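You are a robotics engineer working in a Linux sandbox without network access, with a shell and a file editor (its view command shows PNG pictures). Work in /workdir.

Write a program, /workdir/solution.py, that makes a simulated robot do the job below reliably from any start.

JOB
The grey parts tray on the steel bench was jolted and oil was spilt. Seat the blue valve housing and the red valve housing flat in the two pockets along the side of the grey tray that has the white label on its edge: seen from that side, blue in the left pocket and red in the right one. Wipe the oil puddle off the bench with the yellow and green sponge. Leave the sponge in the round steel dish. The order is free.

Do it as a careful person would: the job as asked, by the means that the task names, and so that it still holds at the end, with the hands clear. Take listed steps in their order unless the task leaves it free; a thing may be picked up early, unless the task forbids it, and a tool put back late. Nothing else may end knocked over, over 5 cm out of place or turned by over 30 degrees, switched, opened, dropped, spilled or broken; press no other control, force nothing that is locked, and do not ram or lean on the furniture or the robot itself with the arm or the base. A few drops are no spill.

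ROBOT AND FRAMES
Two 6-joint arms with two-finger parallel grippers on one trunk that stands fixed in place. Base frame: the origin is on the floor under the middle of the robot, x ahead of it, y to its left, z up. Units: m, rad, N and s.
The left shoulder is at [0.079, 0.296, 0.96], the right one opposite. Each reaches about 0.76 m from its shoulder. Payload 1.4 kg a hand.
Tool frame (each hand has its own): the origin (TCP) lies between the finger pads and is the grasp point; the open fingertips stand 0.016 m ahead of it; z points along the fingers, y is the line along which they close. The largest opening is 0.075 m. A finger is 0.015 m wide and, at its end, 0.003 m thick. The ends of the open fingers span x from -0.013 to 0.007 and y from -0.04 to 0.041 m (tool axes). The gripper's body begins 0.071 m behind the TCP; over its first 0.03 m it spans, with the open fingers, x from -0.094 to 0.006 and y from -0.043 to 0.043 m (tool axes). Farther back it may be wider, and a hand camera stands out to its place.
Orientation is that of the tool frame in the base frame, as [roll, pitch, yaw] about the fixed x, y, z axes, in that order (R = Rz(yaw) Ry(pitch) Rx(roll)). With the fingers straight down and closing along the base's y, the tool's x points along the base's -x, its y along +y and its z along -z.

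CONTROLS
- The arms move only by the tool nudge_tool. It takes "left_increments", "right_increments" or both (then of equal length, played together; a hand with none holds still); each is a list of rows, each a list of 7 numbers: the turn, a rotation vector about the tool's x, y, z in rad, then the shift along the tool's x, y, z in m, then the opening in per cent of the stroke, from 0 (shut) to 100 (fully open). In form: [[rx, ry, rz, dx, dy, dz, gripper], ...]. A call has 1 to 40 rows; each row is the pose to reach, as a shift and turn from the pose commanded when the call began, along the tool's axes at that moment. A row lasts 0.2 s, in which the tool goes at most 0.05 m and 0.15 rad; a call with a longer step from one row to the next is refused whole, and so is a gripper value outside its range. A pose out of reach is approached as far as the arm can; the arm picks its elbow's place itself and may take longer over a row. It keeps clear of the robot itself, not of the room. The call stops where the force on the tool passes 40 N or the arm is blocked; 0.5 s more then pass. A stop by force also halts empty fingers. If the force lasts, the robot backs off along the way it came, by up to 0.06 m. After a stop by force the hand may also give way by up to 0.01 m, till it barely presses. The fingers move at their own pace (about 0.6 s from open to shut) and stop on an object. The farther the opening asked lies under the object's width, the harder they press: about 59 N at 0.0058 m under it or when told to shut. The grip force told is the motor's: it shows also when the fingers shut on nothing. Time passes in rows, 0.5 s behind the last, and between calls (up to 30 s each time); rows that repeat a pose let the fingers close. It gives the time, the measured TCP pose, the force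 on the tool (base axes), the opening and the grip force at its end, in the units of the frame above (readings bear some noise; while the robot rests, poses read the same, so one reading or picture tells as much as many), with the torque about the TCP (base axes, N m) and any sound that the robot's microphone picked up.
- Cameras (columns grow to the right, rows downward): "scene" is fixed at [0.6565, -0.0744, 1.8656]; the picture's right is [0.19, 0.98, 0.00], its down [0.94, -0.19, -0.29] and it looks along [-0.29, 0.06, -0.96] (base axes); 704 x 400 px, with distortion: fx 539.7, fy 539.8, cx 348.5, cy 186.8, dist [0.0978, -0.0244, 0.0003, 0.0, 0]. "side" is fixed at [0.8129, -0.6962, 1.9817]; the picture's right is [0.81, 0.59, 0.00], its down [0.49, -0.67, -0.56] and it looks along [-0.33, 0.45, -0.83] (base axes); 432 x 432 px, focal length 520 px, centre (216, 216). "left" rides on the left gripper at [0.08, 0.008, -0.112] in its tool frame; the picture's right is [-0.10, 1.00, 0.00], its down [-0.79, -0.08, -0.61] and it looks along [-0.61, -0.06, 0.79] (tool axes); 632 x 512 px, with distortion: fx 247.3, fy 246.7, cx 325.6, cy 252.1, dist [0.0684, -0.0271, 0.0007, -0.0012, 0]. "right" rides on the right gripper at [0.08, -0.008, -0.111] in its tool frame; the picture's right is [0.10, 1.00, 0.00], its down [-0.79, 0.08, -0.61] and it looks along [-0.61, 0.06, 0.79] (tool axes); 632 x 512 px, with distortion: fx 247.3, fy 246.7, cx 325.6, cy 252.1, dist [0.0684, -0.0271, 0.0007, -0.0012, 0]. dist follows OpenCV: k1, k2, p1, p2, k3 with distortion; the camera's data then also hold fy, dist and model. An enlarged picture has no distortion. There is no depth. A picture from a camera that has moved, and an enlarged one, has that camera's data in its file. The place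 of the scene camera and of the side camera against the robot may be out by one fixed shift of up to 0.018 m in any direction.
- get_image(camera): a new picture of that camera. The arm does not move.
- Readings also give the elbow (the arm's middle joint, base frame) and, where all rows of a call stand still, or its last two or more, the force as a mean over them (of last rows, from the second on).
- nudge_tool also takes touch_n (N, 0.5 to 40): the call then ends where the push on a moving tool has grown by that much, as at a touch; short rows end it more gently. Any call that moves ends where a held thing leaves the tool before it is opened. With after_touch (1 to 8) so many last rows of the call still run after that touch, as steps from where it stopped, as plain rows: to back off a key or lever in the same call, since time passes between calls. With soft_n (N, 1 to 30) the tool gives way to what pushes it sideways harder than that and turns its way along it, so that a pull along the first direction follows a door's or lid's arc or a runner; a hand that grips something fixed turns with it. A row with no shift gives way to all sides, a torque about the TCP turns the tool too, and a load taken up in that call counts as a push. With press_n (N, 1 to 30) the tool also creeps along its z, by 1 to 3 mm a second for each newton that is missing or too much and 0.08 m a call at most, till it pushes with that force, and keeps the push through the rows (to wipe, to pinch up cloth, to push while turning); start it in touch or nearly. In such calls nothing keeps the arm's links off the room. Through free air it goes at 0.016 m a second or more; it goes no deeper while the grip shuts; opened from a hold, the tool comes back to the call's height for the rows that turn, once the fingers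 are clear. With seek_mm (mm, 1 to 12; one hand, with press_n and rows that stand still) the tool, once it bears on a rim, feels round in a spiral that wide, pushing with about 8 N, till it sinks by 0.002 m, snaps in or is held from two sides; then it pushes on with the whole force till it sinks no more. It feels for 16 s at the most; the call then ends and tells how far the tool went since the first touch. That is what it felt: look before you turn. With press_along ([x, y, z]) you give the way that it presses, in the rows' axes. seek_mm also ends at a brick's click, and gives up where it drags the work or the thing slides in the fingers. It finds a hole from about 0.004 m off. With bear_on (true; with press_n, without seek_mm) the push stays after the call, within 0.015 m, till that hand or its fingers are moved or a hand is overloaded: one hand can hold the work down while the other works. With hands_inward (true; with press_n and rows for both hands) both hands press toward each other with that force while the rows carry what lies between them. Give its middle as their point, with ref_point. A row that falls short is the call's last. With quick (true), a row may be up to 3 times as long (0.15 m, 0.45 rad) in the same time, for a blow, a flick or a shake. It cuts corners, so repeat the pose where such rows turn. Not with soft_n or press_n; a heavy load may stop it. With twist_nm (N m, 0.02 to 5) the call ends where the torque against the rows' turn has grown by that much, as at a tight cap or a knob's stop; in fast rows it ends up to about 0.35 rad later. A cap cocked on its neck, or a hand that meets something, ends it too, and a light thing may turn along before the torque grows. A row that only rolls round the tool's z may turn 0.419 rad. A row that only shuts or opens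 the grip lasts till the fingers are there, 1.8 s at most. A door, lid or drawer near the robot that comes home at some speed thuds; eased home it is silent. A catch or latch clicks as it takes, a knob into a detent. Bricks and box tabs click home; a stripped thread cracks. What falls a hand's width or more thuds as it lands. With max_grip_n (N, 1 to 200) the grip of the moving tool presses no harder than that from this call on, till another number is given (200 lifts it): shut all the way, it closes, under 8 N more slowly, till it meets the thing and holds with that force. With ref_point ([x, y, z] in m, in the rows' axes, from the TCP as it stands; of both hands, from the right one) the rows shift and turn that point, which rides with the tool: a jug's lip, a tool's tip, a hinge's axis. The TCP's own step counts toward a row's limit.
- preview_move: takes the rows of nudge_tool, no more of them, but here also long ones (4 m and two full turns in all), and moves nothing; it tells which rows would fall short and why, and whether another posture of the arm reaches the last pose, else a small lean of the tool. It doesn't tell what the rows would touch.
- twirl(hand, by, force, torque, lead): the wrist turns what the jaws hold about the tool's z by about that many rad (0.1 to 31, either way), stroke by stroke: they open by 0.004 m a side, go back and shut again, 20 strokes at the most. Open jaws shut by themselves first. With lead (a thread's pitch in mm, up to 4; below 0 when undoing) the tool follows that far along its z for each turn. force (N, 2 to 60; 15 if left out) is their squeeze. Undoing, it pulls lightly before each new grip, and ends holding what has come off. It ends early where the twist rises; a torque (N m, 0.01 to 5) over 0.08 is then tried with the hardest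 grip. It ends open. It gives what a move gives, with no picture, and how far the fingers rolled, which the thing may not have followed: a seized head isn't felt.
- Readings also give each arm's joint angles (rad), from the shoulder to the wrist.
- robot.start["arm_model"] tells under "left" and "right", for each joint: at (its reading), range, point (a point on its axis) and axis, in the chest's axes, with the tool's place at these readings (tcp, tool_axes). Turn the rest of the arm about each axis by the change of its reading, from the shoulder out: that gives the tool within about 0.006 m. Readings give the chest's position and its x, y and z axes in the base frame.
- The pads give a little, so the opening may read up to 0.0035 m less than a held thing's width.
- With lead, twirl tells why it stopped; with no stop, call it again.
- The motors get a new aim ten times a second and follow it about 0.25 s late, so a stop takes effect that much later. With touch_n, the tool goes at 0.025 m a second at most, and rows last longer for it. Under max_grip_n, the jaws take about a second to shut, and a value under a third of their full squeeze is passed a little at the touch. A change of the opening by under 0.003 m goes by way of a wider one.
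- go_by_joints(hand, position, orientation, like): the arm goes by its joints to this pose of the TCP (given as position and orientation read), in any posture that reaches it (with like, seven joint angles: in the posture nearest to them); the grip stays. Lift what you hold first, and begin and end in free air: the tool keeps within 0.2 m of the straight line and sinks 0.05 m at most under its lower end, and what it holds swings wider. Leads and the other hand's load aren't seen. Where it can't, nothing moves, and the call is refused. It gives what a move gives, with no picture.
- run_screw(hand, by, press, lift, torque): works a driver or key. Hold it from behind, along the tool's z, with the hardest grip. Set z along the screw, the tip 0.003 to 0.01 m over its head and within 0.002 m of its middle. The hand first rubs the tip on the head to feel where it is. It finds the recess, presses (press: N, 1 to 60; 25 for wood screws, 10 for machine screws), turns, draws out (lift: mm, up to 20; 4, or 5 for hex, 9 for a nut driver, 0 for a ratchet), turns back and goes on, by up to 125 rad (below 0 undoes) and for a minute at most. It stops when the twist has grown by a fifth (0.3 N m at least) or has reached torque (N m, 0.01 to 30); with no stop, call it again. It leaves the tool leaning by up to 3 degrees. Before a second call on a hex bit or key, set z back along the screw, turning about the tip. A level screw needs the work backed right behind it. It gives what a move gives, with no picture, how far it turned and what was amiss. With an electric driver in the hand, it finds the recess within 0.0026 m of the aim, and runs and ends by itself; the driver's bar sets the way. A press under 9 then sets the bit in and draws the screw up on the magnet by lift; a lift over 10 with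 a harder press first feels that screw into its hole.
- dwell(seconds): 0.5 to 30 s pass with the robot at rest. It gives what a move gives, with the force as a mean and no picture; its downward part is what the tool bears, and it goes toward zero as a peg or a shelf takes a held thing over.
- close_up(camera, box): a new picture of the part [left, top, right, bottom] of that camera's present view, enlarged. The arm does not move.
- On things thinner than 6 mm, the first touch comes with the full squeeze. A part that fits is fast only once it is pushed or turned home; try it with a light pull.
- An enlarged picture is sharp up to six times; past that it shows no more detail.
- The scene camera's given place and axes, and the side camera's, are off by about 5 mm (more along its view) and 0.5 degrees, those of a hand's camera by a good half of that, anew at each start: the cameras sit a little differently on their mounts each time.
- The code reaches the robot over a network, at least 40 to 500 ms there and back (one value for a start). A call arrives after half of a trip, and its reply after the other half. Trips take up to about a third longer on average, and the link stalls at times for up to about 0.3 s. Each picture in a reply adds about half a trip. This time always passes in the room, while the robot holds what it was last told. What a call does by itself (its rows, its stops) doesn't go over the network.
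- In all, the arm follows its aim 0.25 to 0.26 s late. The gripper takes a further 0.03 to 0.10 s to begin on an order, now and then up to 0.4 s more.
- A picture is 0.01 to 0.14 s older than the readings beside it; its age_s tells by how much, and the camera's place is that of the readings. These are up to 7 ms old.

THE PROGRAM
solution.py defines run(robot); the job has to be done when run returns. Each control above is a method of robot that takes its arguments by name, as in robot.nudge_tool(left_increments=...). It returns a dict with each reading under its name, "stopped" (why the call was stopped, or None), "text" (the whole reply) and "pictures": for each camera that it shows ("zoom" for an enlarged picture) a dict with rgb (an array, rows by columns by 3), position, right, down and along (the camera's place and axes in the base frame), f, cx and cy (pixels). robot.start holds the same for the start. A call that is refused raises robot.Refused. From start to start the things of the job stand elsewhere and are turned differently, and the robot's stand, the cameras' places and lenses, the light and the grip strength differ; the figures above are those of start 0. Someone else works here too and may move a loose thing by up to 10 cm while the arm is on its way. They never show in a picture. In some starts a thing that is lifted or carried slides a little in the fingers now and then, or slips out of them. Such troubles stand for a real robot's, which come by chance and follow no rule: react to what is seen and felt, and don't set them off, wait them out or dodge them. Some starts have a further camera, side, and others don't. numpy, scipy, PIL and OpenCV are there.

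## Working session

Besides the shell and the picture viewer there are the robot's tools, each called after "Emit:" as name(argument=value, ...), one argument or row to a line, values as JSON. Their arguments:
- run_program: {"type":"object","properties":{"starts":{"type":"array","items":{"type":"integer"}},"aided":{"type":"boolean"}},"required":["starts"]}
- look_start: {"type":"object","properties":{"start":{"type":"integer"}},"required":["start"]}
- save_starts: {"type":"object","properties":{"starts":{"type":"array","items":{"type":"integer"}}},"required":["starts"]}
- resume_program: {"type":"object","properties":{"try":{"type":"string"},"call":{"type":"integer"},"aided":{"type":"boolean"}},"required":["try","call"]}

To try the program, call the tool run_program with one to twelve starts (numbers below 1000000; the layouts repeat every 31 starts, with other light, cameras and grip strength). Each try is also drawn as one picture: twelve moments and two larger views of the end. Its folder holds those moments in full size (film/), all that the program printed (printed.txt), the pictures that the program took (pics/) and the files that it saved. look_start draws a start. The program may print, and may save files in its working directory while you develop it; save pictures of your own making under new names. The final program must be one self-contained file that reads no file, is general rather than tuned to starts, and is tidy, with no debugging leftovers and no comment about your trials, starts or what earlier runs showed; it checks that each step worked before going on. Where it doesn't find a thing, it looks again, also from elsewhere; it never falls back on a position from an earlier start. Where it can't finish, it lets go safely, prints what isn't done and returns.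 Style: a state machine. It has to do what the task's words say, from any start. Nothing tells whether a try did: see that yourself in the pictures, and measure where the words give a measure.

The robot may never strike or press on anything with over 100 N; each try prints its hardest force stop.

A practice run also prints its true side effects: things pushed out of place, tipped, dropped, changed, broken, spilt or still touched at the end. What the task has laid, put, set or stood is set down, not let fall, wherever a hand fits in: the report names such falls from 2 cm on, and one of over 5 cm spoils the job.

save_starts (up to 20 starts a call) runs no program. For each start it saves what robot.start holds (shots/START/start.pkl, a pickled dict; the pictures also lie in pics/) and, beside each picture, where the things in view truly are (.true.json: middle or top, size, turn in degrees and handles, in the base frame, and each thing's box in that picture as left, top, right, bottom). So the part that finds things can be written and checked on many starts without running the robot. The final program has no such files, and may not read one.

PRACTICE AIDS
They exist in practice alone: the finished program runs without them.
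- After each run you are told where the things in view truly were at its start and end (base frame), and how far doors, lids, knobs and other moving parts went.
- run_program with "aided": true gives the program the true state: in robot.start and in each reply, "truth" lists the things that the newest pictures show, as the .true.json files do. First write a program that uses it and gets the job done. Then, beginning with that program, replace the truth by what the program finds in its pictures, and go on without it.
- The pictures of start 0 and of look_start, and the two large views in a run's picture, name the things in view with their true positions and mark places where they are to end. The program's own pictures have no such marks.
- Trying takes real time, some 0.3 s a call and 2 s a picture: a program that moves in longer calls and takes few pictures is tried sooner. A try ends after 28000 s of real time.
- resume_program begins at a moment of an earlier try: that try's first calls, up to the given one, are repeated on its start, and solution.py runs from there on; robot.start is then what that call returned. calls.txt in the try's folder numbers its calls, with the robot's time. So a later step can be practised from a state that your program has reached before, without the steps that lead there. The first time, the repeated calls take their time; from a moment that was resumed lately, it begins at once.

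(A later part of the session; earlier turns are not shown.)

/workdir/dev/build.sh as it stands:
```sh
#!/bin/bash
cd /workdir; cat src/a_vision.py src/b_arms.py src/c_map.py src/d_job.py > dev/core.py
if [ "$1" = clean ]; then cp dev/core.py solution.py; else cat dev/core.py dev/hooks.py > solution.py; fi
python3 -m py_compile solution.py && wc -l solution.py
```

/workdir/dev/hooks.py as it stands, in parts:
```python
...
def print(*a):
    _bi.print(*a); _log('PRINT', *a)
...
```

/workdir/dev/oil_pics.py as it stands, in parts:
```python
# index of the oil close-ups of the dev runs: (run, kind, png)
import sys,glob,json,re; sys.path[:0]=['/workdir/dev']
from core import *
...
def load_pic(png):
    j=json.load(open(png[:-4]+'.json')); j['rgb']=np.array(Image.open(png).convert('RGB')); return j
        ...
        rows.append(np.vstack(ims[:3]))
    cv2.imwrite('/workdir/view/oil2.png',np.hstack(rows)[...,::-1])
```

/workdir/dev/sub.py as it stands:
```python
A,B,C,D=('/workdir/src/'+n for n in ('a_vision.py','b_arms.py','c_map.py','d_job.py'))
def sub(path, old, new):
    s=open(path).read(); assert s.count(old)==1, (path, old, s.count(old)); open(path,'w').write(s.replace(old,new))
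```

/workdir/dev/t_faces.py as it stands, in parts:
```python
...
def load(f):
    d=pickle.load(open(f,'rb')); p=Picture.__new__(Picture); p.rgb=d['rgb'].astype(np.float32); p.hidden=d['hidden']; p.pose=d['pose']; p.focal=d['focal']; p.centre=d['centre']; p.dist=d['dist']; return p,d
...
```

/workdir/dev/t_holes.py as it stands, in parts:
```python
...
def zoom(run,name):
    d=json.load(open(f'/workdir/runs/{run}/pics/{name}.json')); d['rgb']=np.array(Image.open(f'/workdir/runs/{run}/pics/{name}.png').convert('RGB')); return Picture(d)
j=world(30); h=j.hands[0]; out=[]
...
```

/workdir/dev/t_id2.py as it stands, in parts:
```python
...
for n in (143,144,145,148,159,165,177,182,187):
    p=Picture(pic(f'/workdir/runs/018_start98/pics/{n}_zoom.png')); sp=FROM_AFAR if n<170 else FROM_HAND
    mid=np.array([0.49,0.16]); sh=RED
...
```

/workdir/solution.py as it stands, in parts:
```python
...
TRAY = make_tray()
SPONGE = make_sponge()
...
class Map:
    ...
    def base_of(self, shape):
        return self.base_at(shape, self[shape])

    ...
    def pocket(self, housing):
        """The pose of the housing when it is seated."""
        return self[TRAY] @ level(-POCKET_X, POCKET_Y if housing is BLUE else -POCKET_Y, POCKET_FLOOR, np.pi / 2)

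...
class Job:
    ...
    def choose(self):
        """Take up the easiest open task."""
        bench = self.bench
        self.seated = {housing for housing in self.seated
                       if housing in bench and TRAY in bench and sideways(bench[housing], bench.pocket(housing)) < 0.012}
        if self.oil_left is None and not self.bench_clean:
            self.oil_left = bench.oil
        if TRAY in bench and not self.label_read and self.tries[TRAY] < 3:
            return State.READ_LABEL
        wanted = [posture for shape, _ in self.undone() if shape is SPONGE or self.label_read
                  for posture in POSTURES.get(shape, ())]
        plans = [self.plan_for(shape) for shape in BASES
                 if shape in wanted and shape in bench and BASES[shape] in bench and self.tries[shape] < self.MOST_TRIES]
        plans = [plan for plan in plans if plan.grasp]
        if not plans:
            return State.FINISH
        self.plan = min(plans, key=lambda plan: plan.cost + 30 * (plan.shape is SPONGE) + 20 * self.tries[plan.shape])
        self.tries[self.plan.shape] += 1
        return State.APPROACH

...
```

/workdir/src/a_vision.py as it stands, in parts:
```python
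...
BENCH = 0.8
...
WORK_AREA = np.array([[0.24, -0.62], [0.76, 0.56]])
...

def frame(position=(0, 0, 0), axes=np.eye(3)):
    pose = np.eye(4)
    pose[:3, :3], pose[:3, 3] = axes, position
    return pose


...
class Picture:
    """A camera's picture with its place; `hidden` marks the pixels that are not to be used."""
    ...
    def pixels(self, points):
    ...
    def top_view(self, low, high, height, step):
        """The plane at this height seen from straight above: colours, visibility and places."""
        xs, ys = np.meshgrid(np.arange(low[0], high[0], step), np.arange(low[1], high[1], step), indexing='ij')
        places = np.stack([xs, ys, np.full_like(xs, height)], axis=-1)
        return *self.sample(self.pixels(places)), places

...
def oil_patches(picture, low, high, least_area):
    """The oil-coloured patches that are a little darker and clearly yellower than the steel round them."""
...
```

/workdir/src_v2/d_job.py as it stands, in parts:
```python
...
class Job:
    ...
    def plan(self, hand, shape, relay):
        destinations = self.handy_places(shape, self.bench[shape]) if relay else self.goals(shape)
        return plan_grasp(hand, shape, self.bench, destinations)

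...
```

```bash
cd /workdir && cat > dev/oil_clean.py <<'EOF'
# before / after (scene overview, enhanced) / after (hand close-up) for runs of the clean build
import sys,glob,json; sys.path[:0]=['/workdir/dev']
from oil_pics import *
cols=[]
for run in sys.argv[1:]:
    R=f'/workdir/runs/{run}/pics/'; P=sorted(glob.glob(R+'*.png'))
    S=[f for f in P if f.endswith('_scene.png') and '/000_' not in f]
    first=Picture(load_pic(S[0])); eye=first.eye
    Z=[(f,json.load(open(f[:-4]+'.json'))) for f in P if f.endswith('_zoom.png')]
    found=oil_patches(first,*WORK_AREA,0.0008)
    if not found:
        for f,j in Z:
            if norm(np.array(j['position'])-eye)<0.01 and not found: found=oil_patches(Picture(load_pic(f)),*WORK_AREA,0.0008)
    c=found[0].mean(0)[:2]
    # hand close-up aimed at the oil: last hand zoom whose picture's middle hits the bench near the oil
    H=[]
    for f,j in Z:
        if norm(np.array(j['position'])-eye)>0.3 and j['position'][2]<1.3:
            p=Picture(load_pic(f)); px=p.pixels(np.r_[c,BENCH]); h,w=p.hidden.shape
            if 0.25*w<px[0]<0.75*w and 0.2*h<px[1]<0.8*h and j['position'][2]>0.96: H.append(f)
    ims=[]
    for f,g in ((S[0],1),(S[-1],5),((H or S)[-1],2)):
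        p=Picture(load_pic(f)); v,seen,_=p.top_view(c-(0.085,0.11),c+(0.085,0.11),BENCH,0.001); m=np.median(v[seen],axis=0)
        im=np.clip(150+(v-m)*g,0,255).astype(np.uint8); im[~seen]=0; im=im[:168,:218].copy()
        cv2.putText(im,f.split('/')[-1][:-4],(3,162),0,.4,(0,0,255),1); ims.append(im)
    col=np.vstack(ims).copy(); cv2.putText(col,run.split('start')[1],(3,16),0,.55,(255,0,0),2); cols.append(col)
while len(cols)>6 and len(cols)%6: cols.append(0*cols[0])
cv2.imwrite('/workdir/view/oil2.png',np.vstack([np.hstack(cols[i:i+6]) for i in range(0,len(cols),6)])[...,::-1])
EOF
python3 dev/oil_clean.py $(ls runs | grep ^031_)
```

```text
(no output)
```

View /workdir/view/oil2.png

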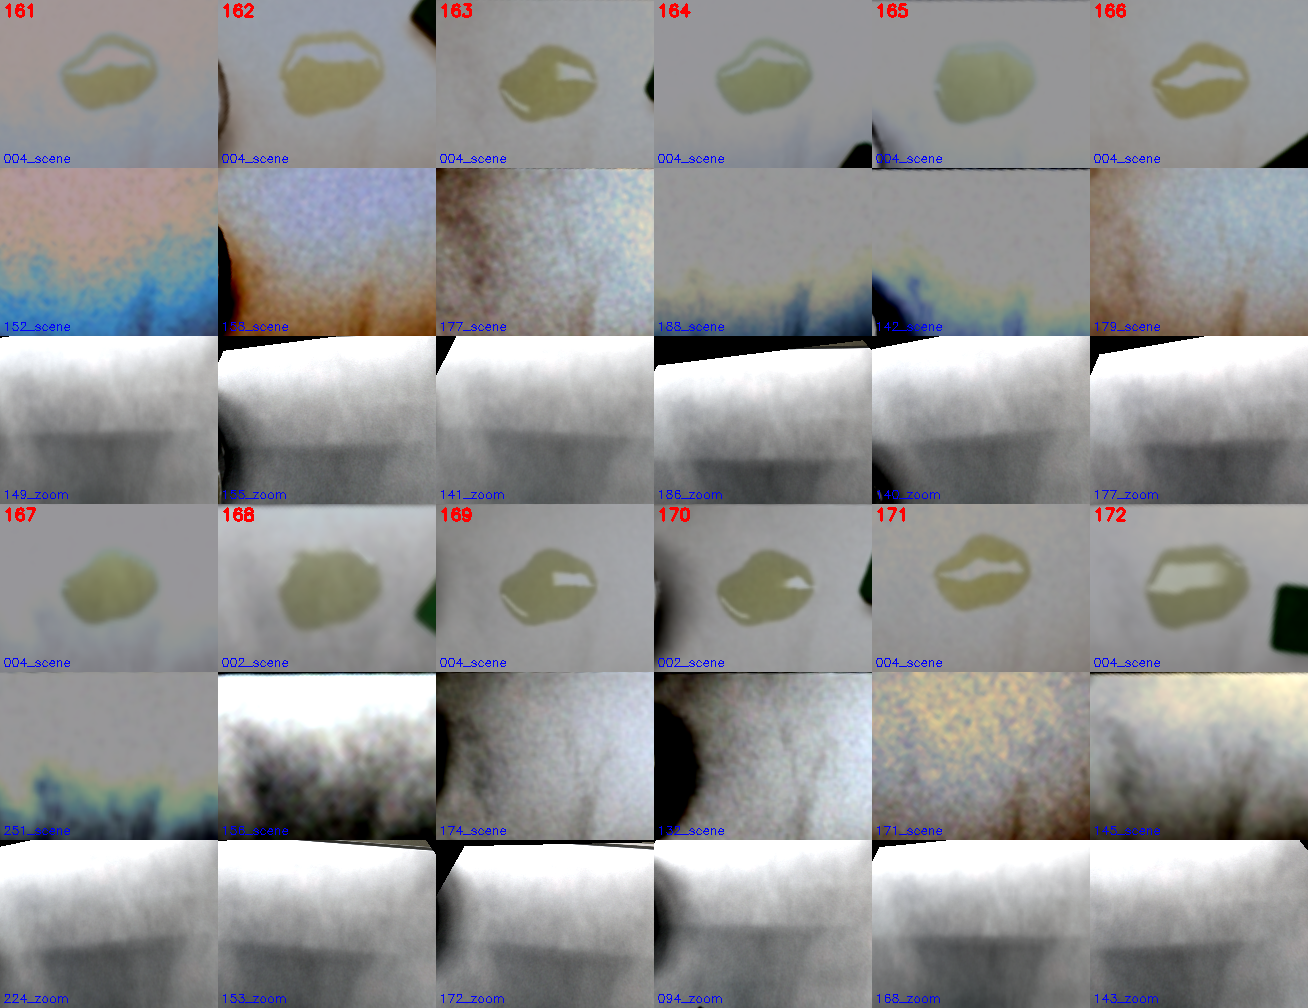

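```bash
cd /workdir && for s in 163 164 166 171; do echo $s: $(ls runs/031_start$s/pics | grep png | sed 's/.png//' | tr '\n' ' '); done; python3 - <<'EOF'
import glob,json,sys
sys.path[:0]=['/workdir/dev']
from oil_pics import *
rows=[]
for s in (163,164,166,171):
    S=[f for f in sorted(glob.glob(f'runs/031_start{s}/pics/*_scene.png')) if '/000_' not in f]
    ims=[]
    for f in S[:6]:
        p=Picture(load_pic(f)); v,seen,_=p.top_view((0.3,-0.02),(0.64,0.45),BENCH,0.0016)
        im=np.clip(v,0,255).astype(np.uint8)[::-1,::-1][:210,:290].transpose(0,1,2).copy()
        im=cv2.resize(im,(232,168)); cv2.putText(im,f'{s} '+f.split('/')[-1][:3],(3,14),0,.45,(255,0,0),1); ims.append(im)
    while len(ims)<6: ims.append(0*ims[0])
    rows.append(np.hstack(ims))
cv2.imwrite('view/slips.png',np.vstack(rows)[...,::-1])
EOF
```

```text
163: 000_left 000_right 000_scene 000_side 004_scene 005_zoom 006_zoom 007_zoom 008_zoom 009_zoom 011_zoom 013_left 014_zoom 017_left 019_zoom 021_zoom 025_zoom 029_left 034_zoom 038_zoom 040_zoom 044_zoom 049_scene 052_left 055_zoom 059_zoom 065_zoom 071_scene 072_zoom 076_right 079_zoom 084_zoom 130_zoom 132_right 141_zoom 144_scene 146_left 148_zoom 151_zoom 153_zoom 155_zoom 159_zoom 165_left 167_zoom 169_zoom 172_zoom 177_scene
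164: 000_left 000_right 000_scene 000_side 004_scene 005_zoom 006_zoom 007_zoom 008_zoom 009_zoom 011_zoom 013_left 014_zoom 017_left 019_zoom 020_left 024_scene 025_zoom 028_left 032_left 035_zoom 037_zoom 041_zoom 049_scene 050_zoom 053_left 055_zoom 060_zoom 063_zoom 067_left 069_zoom 072_zoom 075_zoom 079_scene 082_left 084_zoom 087_zoom 091_zoom 096_left 098_zoom 101_zoom 103_zoom 106_zoom 111_scene 116_right 119_zoom 126_scene 129_right 131_zoom 136_zoom 175_zoom 177_right 186_zoom 188_scene
166: 000_left 000_right 000_scene 000_side 004_scene 005_zoom 006_zoom 007_zoom 008_zoom 009_zoom 011_zoom 013_left 014_zoom 017_left 020_zoom 022_zoom 025_zoom 031_left 035_zoom 038_zoom 040_zoom 043_zoom 049_scene 053_left 056_zoom 057_left 062_scene 063_zoom 066_left 068_zoom 070_zoom 074_zoom 080_scene 081_zoom 084_left 086_zoom 088_zoom 092_zoom 097_left 099_zoom 103_zoom 105_zoom 108_zoom 113_scene 115_right 119_right 122_zoom 127_zoom 166_zoom 168_right 177_zoom 179_scene
171: 000_left 000_right 000_scene 000_side 004_scene 005_zoom 006_zoom 007_zoom 008_zoom 009_zoom 011_zoom 012_zoom 013_zoom 015_left 016_zoom 019_left 022_zoom 024_zoom 026_zoom 028_zoom 032_zoom 038_scene 039_zoom 043_left 045_zoom 048_zoom 051_zoom 057_left 060_zoom 063_zoom 065_zoom 069_zoom 073_scene 075_left 078_zoom 080_zoom 083_zoom 090_left 094_zoom 096_zoom 100_zoom 103_scene 105_right 108_zoom 115_zoom 157_zoom 159_right 168_zoom 171_scene
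```

View /workdir/view/slips.png

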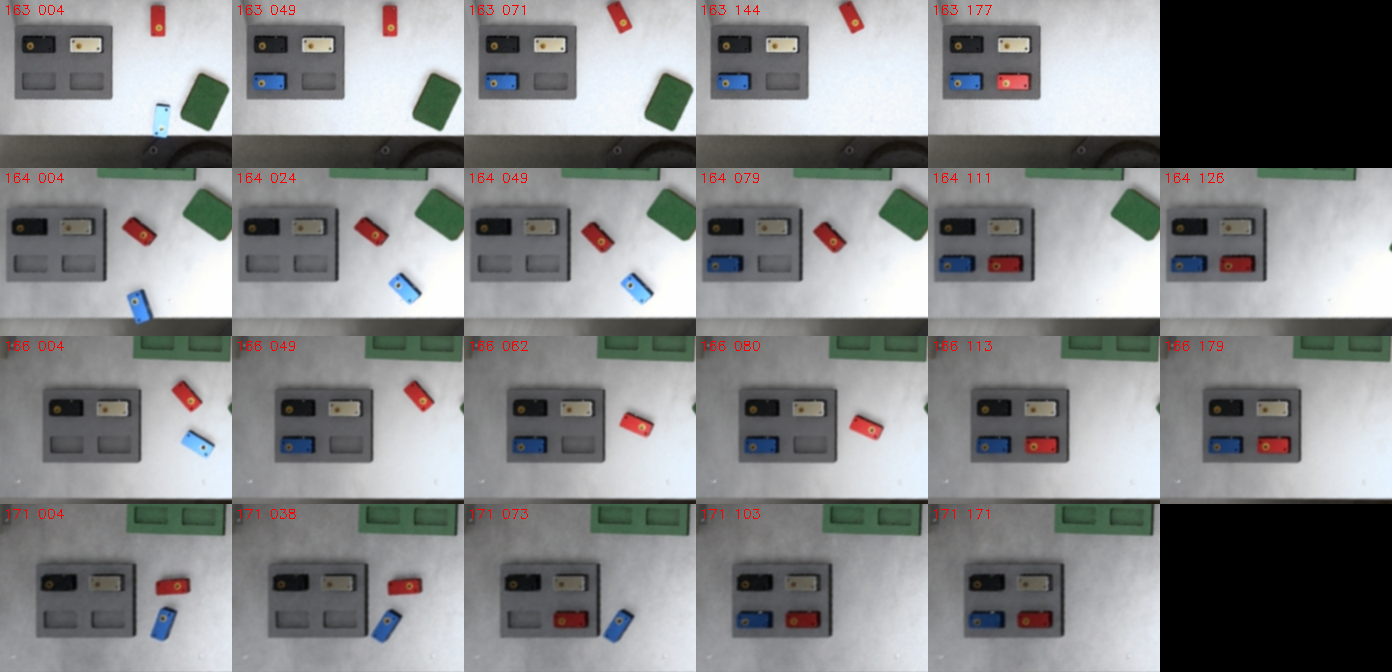

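```bash
cd /workdir/dev && python3 - <<'EOF'
from sub import *
sub(D, '''        """Take up the easiest open task."""
''', '''        """Take up the easiest open task; what lies loose on the tray comes first, as it may cover a pocket."""
''')
sub(D, '''        self.plan = min(plans, key=lambda plan: plan.cost + 30 * (plan.shape is SPONGE) + 20 * self.tries[plan.shape])
''', '''        plans = [plan for plan in plans if bench.base_of(plan.shape) is TRAY] or plans
        self.plan = min(plans, key=lambda plan: plan.cost + 30 * (plan.shape is SPONGE) + 20 * self.tries[plan.shape])
''')
EOF
cd .. && dev/build.sh clean && md5sum solution.py
```

```text
1705 solution.py
38dc9b8d28add2f6044445708b7479c1  solution.py
```

Emit:
run_program(
  starts=[167],
  aided=false,
)

```text
start 167: the program ran to its end; ended at 218 s after 131 calls; force stops 0; side effects: none; picture: runs/032_start167/film.png
truly, at the start (base frame, m): valve housing middle [0.449, 0.1, 0.811], turned -9.0 degrees; grey tray first pocket top [0.474, 0.327, 0.808], turned -90.0 degrees; valve housing middle [0.536, 0.1, 0.811], turned -12.0 degrees; grey tray second pocket top [0.474, 0.233, 0.808], turned -90.0 degrees; sponge middle [0.618, -0.081, 0.816]; screw dish top [0.491, -0.351, 0.814], turned 166.0 degrees; part tray middle [0.51, 0.28, 0.808], turned -90.0 degrees; valve housing middle [0.546, 0.233, 0.819], turned -90.0 degrees; valve housing middle [0.546, 0.327, 0.819], turned -90.0 degrees; steel parts dish middle [0.491, -0.351, 0.821], turned 166.0 degrees
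truly, at the end (base frame, m): valve housing middle [0.474, 0.327, 0.819], turned -89.0 degrees; grey tray first pocket top [0.474, 0.327, 0.808], turned -90.0 degrees; valve housing middle [0.474, 0.235, 0.819], turned -90.0 degrees; grey tray second pocket top [0.474, 0.233, 0.808], turned -90.0 degrees; sponge middle [0.49, -0.349, 0.83]; screw dish top [0.491, -0.351, 0.814], turned 166.0 degrees; steel parts dish middle [0.491, -0.351, 0.821], turned 166.0 degrees; part tray middle [0.51, 0.28, 0.808], turned -90.0 degrees; valve housing middle [0.546, 0.327, 0.819], turned -90.0 degrees
truly, parts that move: cell lamp switch turns from 0 (shut) to 90 (open) degrees: 90 at the start, 90 to 90 on the way, 90 at the end; start button slides from 0 (shut) to 4 (open) mm: -0 at the start, -0 to -0 on the way, -0 at the end; reset button slides from 0 (shut) to 4 (open) mm: -0 at the start, -0 to -0 on the way, -0 at the end; gauge plunger slides from 0 (shut) to 29 (open) mm: -0 at the start, -0 to -0 on the way, -0 at the end; test button slides from 0 (shut) to 4 (open) mm: -0 at the start, -0 to -0 on the way, -0 at the end; tools drawer slides from 0 (shut) to 400 (open) mm: 0 at the start, 0 to 0 on the way, 0 at the end; spares drawer slides from 0 (shut) to 400 (open) mm: 0 at the start, 0 to 0 on the way, 0 at the end
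The job is done.
```

```bash
cd /workdir && cat dev/hooks.py; ls dev; ls runs | tail -50 | tr '\n' ' '
```

```text
# ======== dev hooks
import time as _time, traceback as _tb, builtins as _bi, pickle as _pk
np.set_printoptions(precision=4, suppress=True, linewidth=220)
_LOG = open('log.txt', 'w'); _N = [0]; _T = [0.0]; _CALLS = [0]
def _log(*a):
    _bi.print(f'[{_CALLS[0]:3d} {_T[0]:6.1f}]', *a, file=_LOG, flush=True)
def print(*a):
    _bi.print(*a); _log('PRINT', *a)
def _ps(p):
    return f'({p[0,3]*1000:.1f},{p[1,3]*1000:.1f},{p[2,3]*1000:.1f}) yaw{np.degrees(yaw_of(p)):.1f} tilt{min(np.degrees(tilt_of(p)),180-np.degrees(tilt_of(p))):.1f}'
def _draw(p, shape, pose, tag):
    im = np.clip(p.rgb, 0, 255).astype(np.uint8).copy(); im[p.hidden > 0] = im[p.hidden > 0] * 0.6 + np.array([0, 0, 50])
    if pose is not None:
        for u in p.pixels(shape.visible_edges(pose, p.eye)[0]):
            cv2.circle(im, tuple(np.round(u * 16).astype(int).tolist()), 14, (255, 0, 255), -1, cv2.LINE_AA, 4)
    _N[0] += 1
    cv2.imwrite(f'f{_CALLS[0]:03d}_{_N[0]:02d}_{tag}.jpg', im[..., ::-1])
def _wrap(owner, name):
    def deco(f):
        old = getattr(owner, name) if not isinstance(owner, dict) else owner[name]
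        def new(*a, **k): return f(old, *a, **k)
        if isinstance(owner, dict): owner[name] = new
        else: setattr(owner, name, new)
    return deco
_LASTFITS = []
@_wrap(globals(), 'match')
def _(old, *a, **k):
    r = old(*a, **k); _LASTFITS[:] = r; return r
@_wrap(globals(), 'best_near')
def _(old, picture, shape, guesses, reach, spread):
    f = old(picture, shape, guesses, reach, spread); g = f or (_LASTFITS[0] if _LASTFITS else None)
    _log('   fit', shape.name, shape.rolls or '', reach, 'OK ' if f else 'BAD', g and f's{g.support:.2f} c{g.colour:.2f} {_ps(g.pose)}')
    if spread is not FROM_AFAR or f is None:
        _draw(picture, shape, g and g.pose, shape.name.split()[0] + ('' if f else '_BAD'))
    return f
@_wrap(Eyes, 'sight_load')
def _(old, self, hand, picture):
    before = hand.in_hand; hid = picture.hidden.copy()
    try: old(self, hand, picture)
    finally:
        d = hand.in_hand @ inv(before); after = picture.hidden; picture.hidden = hid
        g = refine(picture, hand.load, hand.load_pose, hand.load_pose, ANY_LEAN, hand.pose[:3, 3], 0.001)
        _log('   load', f's{g.support:.2f} c{g.colour:.2f}', _ps(hand.load_pose), 'inhand', (hand.in_hand[:3, 3] * 1000).round(1), 'dturn', np.degrees(rotation_vector(d[:3, :3])).round(1))
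        if abs(d[:3, 3]).max() > 0.0015 or hand.load is SPONGE or g.support < 0.7: _draw(picture, hand.load, hand.load_pose, 'load')
        picture.hidden = after
@_wrap(Hand, 'correct')
def _(old, self, c):
    old(self, c); _log('   err', self.side, (self.shift_error * 1000).round(1), np.degrees(rotation_vector(self.turn_error)).round(1))
@_wrap(Hand, 'follow')
def _(old, self, poses, **o):
    try: return old(self, poses, **o)
    finally:
        g = poses[-1]; _log(' move', self.side, len(poses), _ps(self.pose), 'miss', ((self.reading - g)[:3, 3] * 1000).round(1), round(np.degrees(angle_between(self.reading, g)), 1), 'F', self._r[self.side + '_force'], 'open', self.opening, self._r[self.side + '_grasp_force'], o or '', self._r.get('stopped') or '')
@_wrap(Hand, 'set_opening')
def _(old, self, *a, **o):
    try: old(self, *a, **o)
    finally: _log(' grip', a, self.opening, self._r[self.side + '_grasp_force'], _ps(self.pose), self._r.get('stopped') or '')
@_wrap(Hand, 'read')
def _(old, self, reply):
    self._r = reply; _T[0] = reply['clock']; old(self, reply)
@_wrap(Job, 'plan_for')
def _(old, self, shape):
    t = _time.process_time(); p = old(self, shape); g = p.grasp; pose = self.bench[shape]
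    _log('   plan', p.hand.side, shape.name, shape.rolls or '', _ps(pose), g and f'tool {_ps(pose @ g.tool)} open {g.opening:.3f} base {g.cost:.1f}', round(p.cost, 1), 'RELAY' * p.relay, '' if p.pull is None else f'HOOK {norm(p.pull):.3f}', f'{_time.process_time()-t:.1f}s'); return p
@_wrap(Eyes, 'survey')
def _(old, self):
    r = old(self)
    for s, p in self.bench.things.items(): _log('   map', s.name, s.rolls, _ps(p))
    _log('   others', [(b.pose[:2, 3].round(3).tolist(), np.round(b.size, 3).tolist()) for b in self.bench.others])
    if self.bench.oil is not None: _log('   oil', len(self.bench.oil), self.bench.oil.min(0)[:2], self.bench.oil.max(0)[:2])
    return r
@_wrap(Eyes, 'oil_near')
def _(old, self, camera, puddle):
    r = old(self, camera, puddle); _log('   oilnear', getattr(camera, 'name', 'hand'), len(puddle), len(r), *((r.min(0)[:2], r.max(0)[:2]) if len(r) else ())); return r
@_wrap(globals(), 'oil_patches')
def _(old, picture, low, high, least):
    r = old(picture, low, high, least)
    if least < 1e-4:
        v, seen, _p = picture.top_view(low, high, BENCH, 0.001); im = np.clip(v, 0, 255).astype(np.uint8); im[~seen] //= 2; m = im.copy()
        for q in r:
            for u in q: cv2.circle(m, (int((u[1] - low[1]) * 1000), int((u[0] - low[0]) * 1000)), 1, (255, 0, 255), -1)
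        _N[0] += 1; cv2.imwrite(f'f{_CALLS[0]:03d}_{_N[0]:02d}_oil.jpg', np.vstack([im, m])[..., ::-1])
    return r
def _dump(kind, self, hand, picture, shape, **more):
    _N[0] += 1; _pk.dump(dict(rgb=np.clip(picture.rgb, 0, 255).astype(np.uint8), hidden=picture.hidden, pose=picture.pose, focal=picture.focal, centre=picture.centre, dist=picture.dist, hand=hand.pose, shape=shape.name, things={s.name: p for s, p in self.bench.things.items()}, **more), open(f'{kind}{_CALLS[0]:03d}_{_N[0]:02d}.pkl', 'wb'))
@_wrap(Eyes, 'find')
def _(old, self, hand, picture, shape, wide):
    _dump('w' if wide else 'c', self, hand, picture, shape); return old(self, hand, picture, shape, wide)
@_wrap(Eyes, 'sight_load')
def _(old, self, hand, picture):
    _dump('l', self, hand, picture, hand.load, in_hand=hand.in_hand); return old(self, hand, picture)
@_wrap(Map, 'in_pocket')
def _(old, self, h, pose):
    r = old(self, h, pose); q = inv(self.pocket(h)) @ pose
    if sideways(pose, self.pocket(h)) < 0.02: _log('   inpocket', r, (q[:3, 3] * 1000).round(1), 'corner', round(apply(q, h.corners())[::2, 2].max() * 1000, 1), 'tilt', round(np.degrees(tilt_of(q)), 1))
    return r
@_wrap(globals(), 'shows_label')
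def _(old, picture, tray):
    def b(ys): return picture.sample(picture.pixels(apply(tray, lattice([-TRAY.size[0] / 2], ys, np.linspace(0.004, 0.012, 5))))[None])[0].min(axis=2)
    e = np.linspace(0.045, 0.08, 8); _log('   label', np.percentile(b(np.linspace(-0.022, 0.022, 30)), 70) / np.median(b(np.r_[e, -e])))
    return old(picture, tray)
for _s in State:
    if hasattr(Job, _s.name.lower()):
        @_wrap(Job, _s.name.lower())
        def _(old, self, _s=_s):
            _log('STATE', _s.name, self.plan and self.plan.shape.name); return old(self)
class _Counting:
    def __init__(s, r): s._r = r
    def __getattr__(s, n):
        v = getattr(s._r, n)
        if n in ('start', 'Refused'): return v
        def call(**k):
            _CALLS[0] += 1
            r = v(**k)
            if 'truth' in r:
                _log('   truth', [(t['name'][:6], t.get('centre'), t.get('yaw'), t.get('tilt')) for t in r['truth'] if 'centre' in t and t['centre'][0] < 0.7])
            return r
        return call
_run = run
def run(robot):
    t = _time.process_time()
    try: _run(_Counting(robot))
    except Exception: print(_tb.format_exc()[-1500:])
    print('calls', _CALLS[0], 'clock', _T[0], 'cpu', round(_time.process_time() - t))
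a_vision_v0.py
b_find.py
b_one.py
b_show.py
b_truth.py
base.py
bench_truth.pkl
build.sh
core.py
err0.py
fing.py
fing2.py
hooks.py
kin.py
lg.sh
m.py
oil_clean.py
oil_pics.py
oil_sheet.py
oil_view.py
p_drag.py
probe_head.py
puddles.pkl
sab2.py
sheet.py
speck.py
st.sh
sub.py
t34.py
t_dish.py
t_err.py
t_faces.py
t_faces2.py
t_far.py
t_far2.py
t_fing.py
t_holes.py
t_id2.py
t_ident.py
t_meas.py
t_meas2.py
t_mount.py
t_oil.py
t_oil2.py
t_plan.py
t_plan2.py
t_plan3.py
t_pud.py
t_pud3.py
t_pudr.py
t_roll.py
t_scene.py
t_servo.py
t_servo2.py
t_spg.py
t_vant.py
t_wall.py
tip.py
truth.py
zmiss.py
023_start130 023_start131 024_start124 024_start128 024_start129 025_start129 026_start132 026_start133 026_start134 026_start135 026_start136 026_start137 026_start138 026_start139 026_start140 026_start141 026_start142 026_start143 027_start144 027_start145 027_start146 027_start147 027_start148 027_start149 027_start150 027_start151 027_start152 027_start153 027_start154 027_start160 028_start124 028_start130 028_start153 029_start127 029_start141 029_start153 030_start127 031_start161 031_start162 031_start163 031_start164 031_start165 031_start166 031_start167 031_start168 031_start169 031_start170 031_start171 031_start172 032_start167 
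```

```bash
cd /workdir && cat > dev/resume_shim.py <<'EOF'

# ======== dev: fill in robot.start when resuming
import pickle as _pk2
class _Resumed:
    def __init__(s, r):
        s._r = r; s.start = dict(r.start); print('start keys', [k for k in r.start if k in ('arm_model', 'pictures', 'chest position')], list(r.start.get('pictures', {})))
        pics = dict(s.start.get('pictures') or {})
        for name in ('scene', 'side', 'left', 'right'):
            try: pics[name] = r.get_image(camera=name)['pictures'][name]
            except r.Refused: pass
        s.start['pictures'] = pics
    def __getattr__(s, n): return getattr(s._r, n)
_run2 = run
def run(robot):
    robot.nudge_tool(left_increments=[[0, 0, 0, 0, 0, 0, 100]] * 4)
    _run2(_Resumed(robot))
EOF
dev/build.sh && cat dev/resume_shim.py >> solution.py
```

```text
1831 solution.py
```

Emit:
resume_program(
  try="031_start167",
  call=28,
  aided=false,
)

```text
start 167: the program ran to its end; ended at 253 s after 126 calls; force stops 0; side effects: none; picture: runs/033_start167/film.png
truly, at the start (base frame, m): valve housing middle [0.449, 0.1, 0.811], turned -9.0 degrees; grey tray first pocket top [0.474, 0.327, 0.808], turned -90.0 degrees; valve housing middle [0.536, 0.1, 0.811], turned -12.0 degrees; grey tray second pocket top [0.474, 0.233, 0.808], turned -90.0 degrees; sponge middle [0.618, -0.081, 0.816]; screw dish top [0.491, -0.351, 0.814], turned 166.0 degrees; part tray middle [0.51, 0.28, 0.808], turned -90.0 degrees; valve housing middle [0.546, 0.233, 0.819], turned -90.0 degrees; valve housing middle [0.546, 0.327, 0.819], turned -90.0 degrees; steel parts dish middle [0.491, -0.351, 0.821], turned 166.0 degrees
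truly, at the end (base frame, m): valve housing middle [0.475, 0.327, 0.819], turned -90.0 degrees; grey tray first pocket top [0.474, 0.327, 0.808], turned -90.0 degrees; valve housing middle [0.475, 0.234, 0.819], turned -90.0 degrees; grey tray second pocket top [0.474, 0.233, 0.808], turned -90.0 degrees; sponge middle [0.49, -0.351, 0.83]; screw dish top [0.491, -0.351, 0.814], turned 166.0 degrees; steel parts dish middle [0.491, -0.351, 0.821], turned 166.0 degrees; part tray middle [0.51, 0.28, 0.808], turned -90.0 degrees; valve housing middle [0.546, 0.327, 0.819], turned -90.0 degrees
truly, parts that move: cell lamp switch turns from 0 (shut) to 90 (open) degrees: 90 at the start, 90 to 90 on the way, 90 at the end; start button slides from 0 (shut) to 4 (open) mm: -0 at the start, -0 to -0 on the way, -0 at the end; reset button slides from 0 (shut) to 4 (open) mm: -0 at the start, -0 to -0 on the way, -0 at the end; gauge plunger slides from 0 (shut) to 29 (open) mm: -0 at the start, -0 to -0 on the way, -0 at the end; test button slides from 0 (shut) to 4 (open) mm: -0 at the start, -0 to -0 on the way, -0 at the end; tools drawer slides from 0 (shut) to 400 (open) mm: 0 at the start, 0 to 0 on the way, 0 at the end; spares drawer slides from 0 (shut) to 400 (open) mm: 0 at the start, 0 to 0 on the way, 0 at the end
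start keys ['chest position', 'pictures', 'arm_model'] []
The job is done.
calls 121 clock 253.0 cpu 32
```

```bash
cd /workdir && dev/build.sh clean && md5sum solution.py && grep -E "STATE|plan |PRINT" runs/033_start167/log.txt | head -40 | cut -c1-170
```

```text
1705 solution.py
38dc9b8d28add2f6044445708b7479c1  solution.py
[  0    0.0] PRINT start keys ['chest position', 'pictures', 'arm_model'] []
[  0   44.7] STATE SURVEY None
[  7   44.7] STATE CHOOSE None
[  7   44.7] STATE READ_LABEL None
[ 11   59.0] STATE CHOOSE None
[ 11   59.0]    plan left blue housing  (476.6,194.3,808.0) yaw138.0 tilt0.0 tool (474.7,195.2,835.6) yaw138.0 tilt4.0 open 0.054 base 10.0 26.3   0.2s
[ 11   59.0]    plan left red housing  (553.4,96.9,800.0) yaw168.7 tilt0.0 tool (548.9,97.8,826.2) yaw168.7 tilt20.0 open 0.054 base 14.0 14.5   0.4s
[ 11   59.0]    plan right sponge  (637.4,-85.2,800.0) yaw102.5 tilt0.0 tool (686.5,-74.3,828.3) yaw102.5 tilt40.0 open 0.003 base 26.0 32.4  HOOK 0.117 1.2s
[ 11   59.0] STATE APPROACH blue housing
[ 13   64.3]    plan left blue housing  (478.6,191.0,811.5) yaw138.0 tilt2.3 tool (476.0,192.7,838.9) yaw138.0 tilt4.5 open 0.054 base 10.0 11.2   0.1s
[ 15   69.3] STATE PICK blue housing
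[ 20   74.6] STATE SEAT blue housing
[ 31   88.2] STATE SURVEY blue housing
[ 35   96.2] STATE CHOOSE blue housing
[ 35   96.2]    plan left red housing  (552.3,98.4,800.0) yaw169.0 tilt0.0 tool (548.3,99.2,826.4) yaw169.0 tilt16.0 open 0.054 base 10.6 15.9   0.3s
[ 35   96.2]    plan right sponge  (636.4,-84.1,800.0) yaw102.4 tilt0.0 tool (685.5,-73.3,828.3) yaw102.4 tilt40.0 open 0.003 base 26.0 32.4  HOOK 0.117 1.5s
[ 35   96.2] STATE APPROACH red housing
[ 37  103.1]    plan left red housing  (552.3,98.4,800.0) yaw169.0 tilt0.0 tool (547.8,99.3,826.2) yaw169.0 tilt20.0 open 0.054 base 14.0 14.2   0.4s
[ 40  107.0] STATE PICK red housing
[ 46  112.6] STATE SEAT red housing
[ 58  128.9] STATE SURVEY red housing
[ 62  136.7] STATE CHOOSE red housing
[ 62  136.7]    plan right sponge  (636.4,-84.0,800.0) yaw102.4 tilt0.0 tool (685.5,-73.2,828.3) yaw102.4 tilt40.0 open 0.003 base 26.0 32.4  HOOK 0.117 1.3s
[ 62  136.7] STATE APPROACH sponge
[ 66  145.6]    plan right sponge  (636.4,-84.0,800.0) yaw102.4 tilt0.0 tool (685.5,-73.2,828.3) yaw102.4 tilt40.0 open 0.003 base 26.0 30.0  HOOK 0.117 1.4s
[ 68  148.9] STATE FETCH sponge
[ 71  156.8] STATE SURVEY sponge
[ 73  161.2] STATE CHOOSE sponge
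[ 73  161.2]    plan right sponge  (519.6,-104.4,800.0) yaw96.5 tilt0.0 tool (519.4,-102.4,826.5) yaw96.5 tilt0.0 open 0.075 base 0.0 3.0   0.2s
[ 73  161.2] STATE APPROACH sponge
[ 75  166.6]    plan right sponge  (519.6,-104.4,800.0) yaw96.5 tilt0.0 tool (519.4,-102.4,826.5) yaw96.5 tilt0.0 open 0.075 base 0.0 1.2   0.3s
[ 77  169.4] STATE PICK sponge
[ 81  178.1] STATE WIPE sponge
[108  236.6] STATE STOW sponge
[117  246.7] STATE CHECK_BENCH sponge
[119  249.0] STATE SURVEY sponge
[121  253.0] STATE CHOOSE sponge
[121  253.0] STATE FINISH sponge
[121  253.0] PRINT The job is done.
[121  253.0] PRINT calls 121 clock 253.0 cpu 32
```

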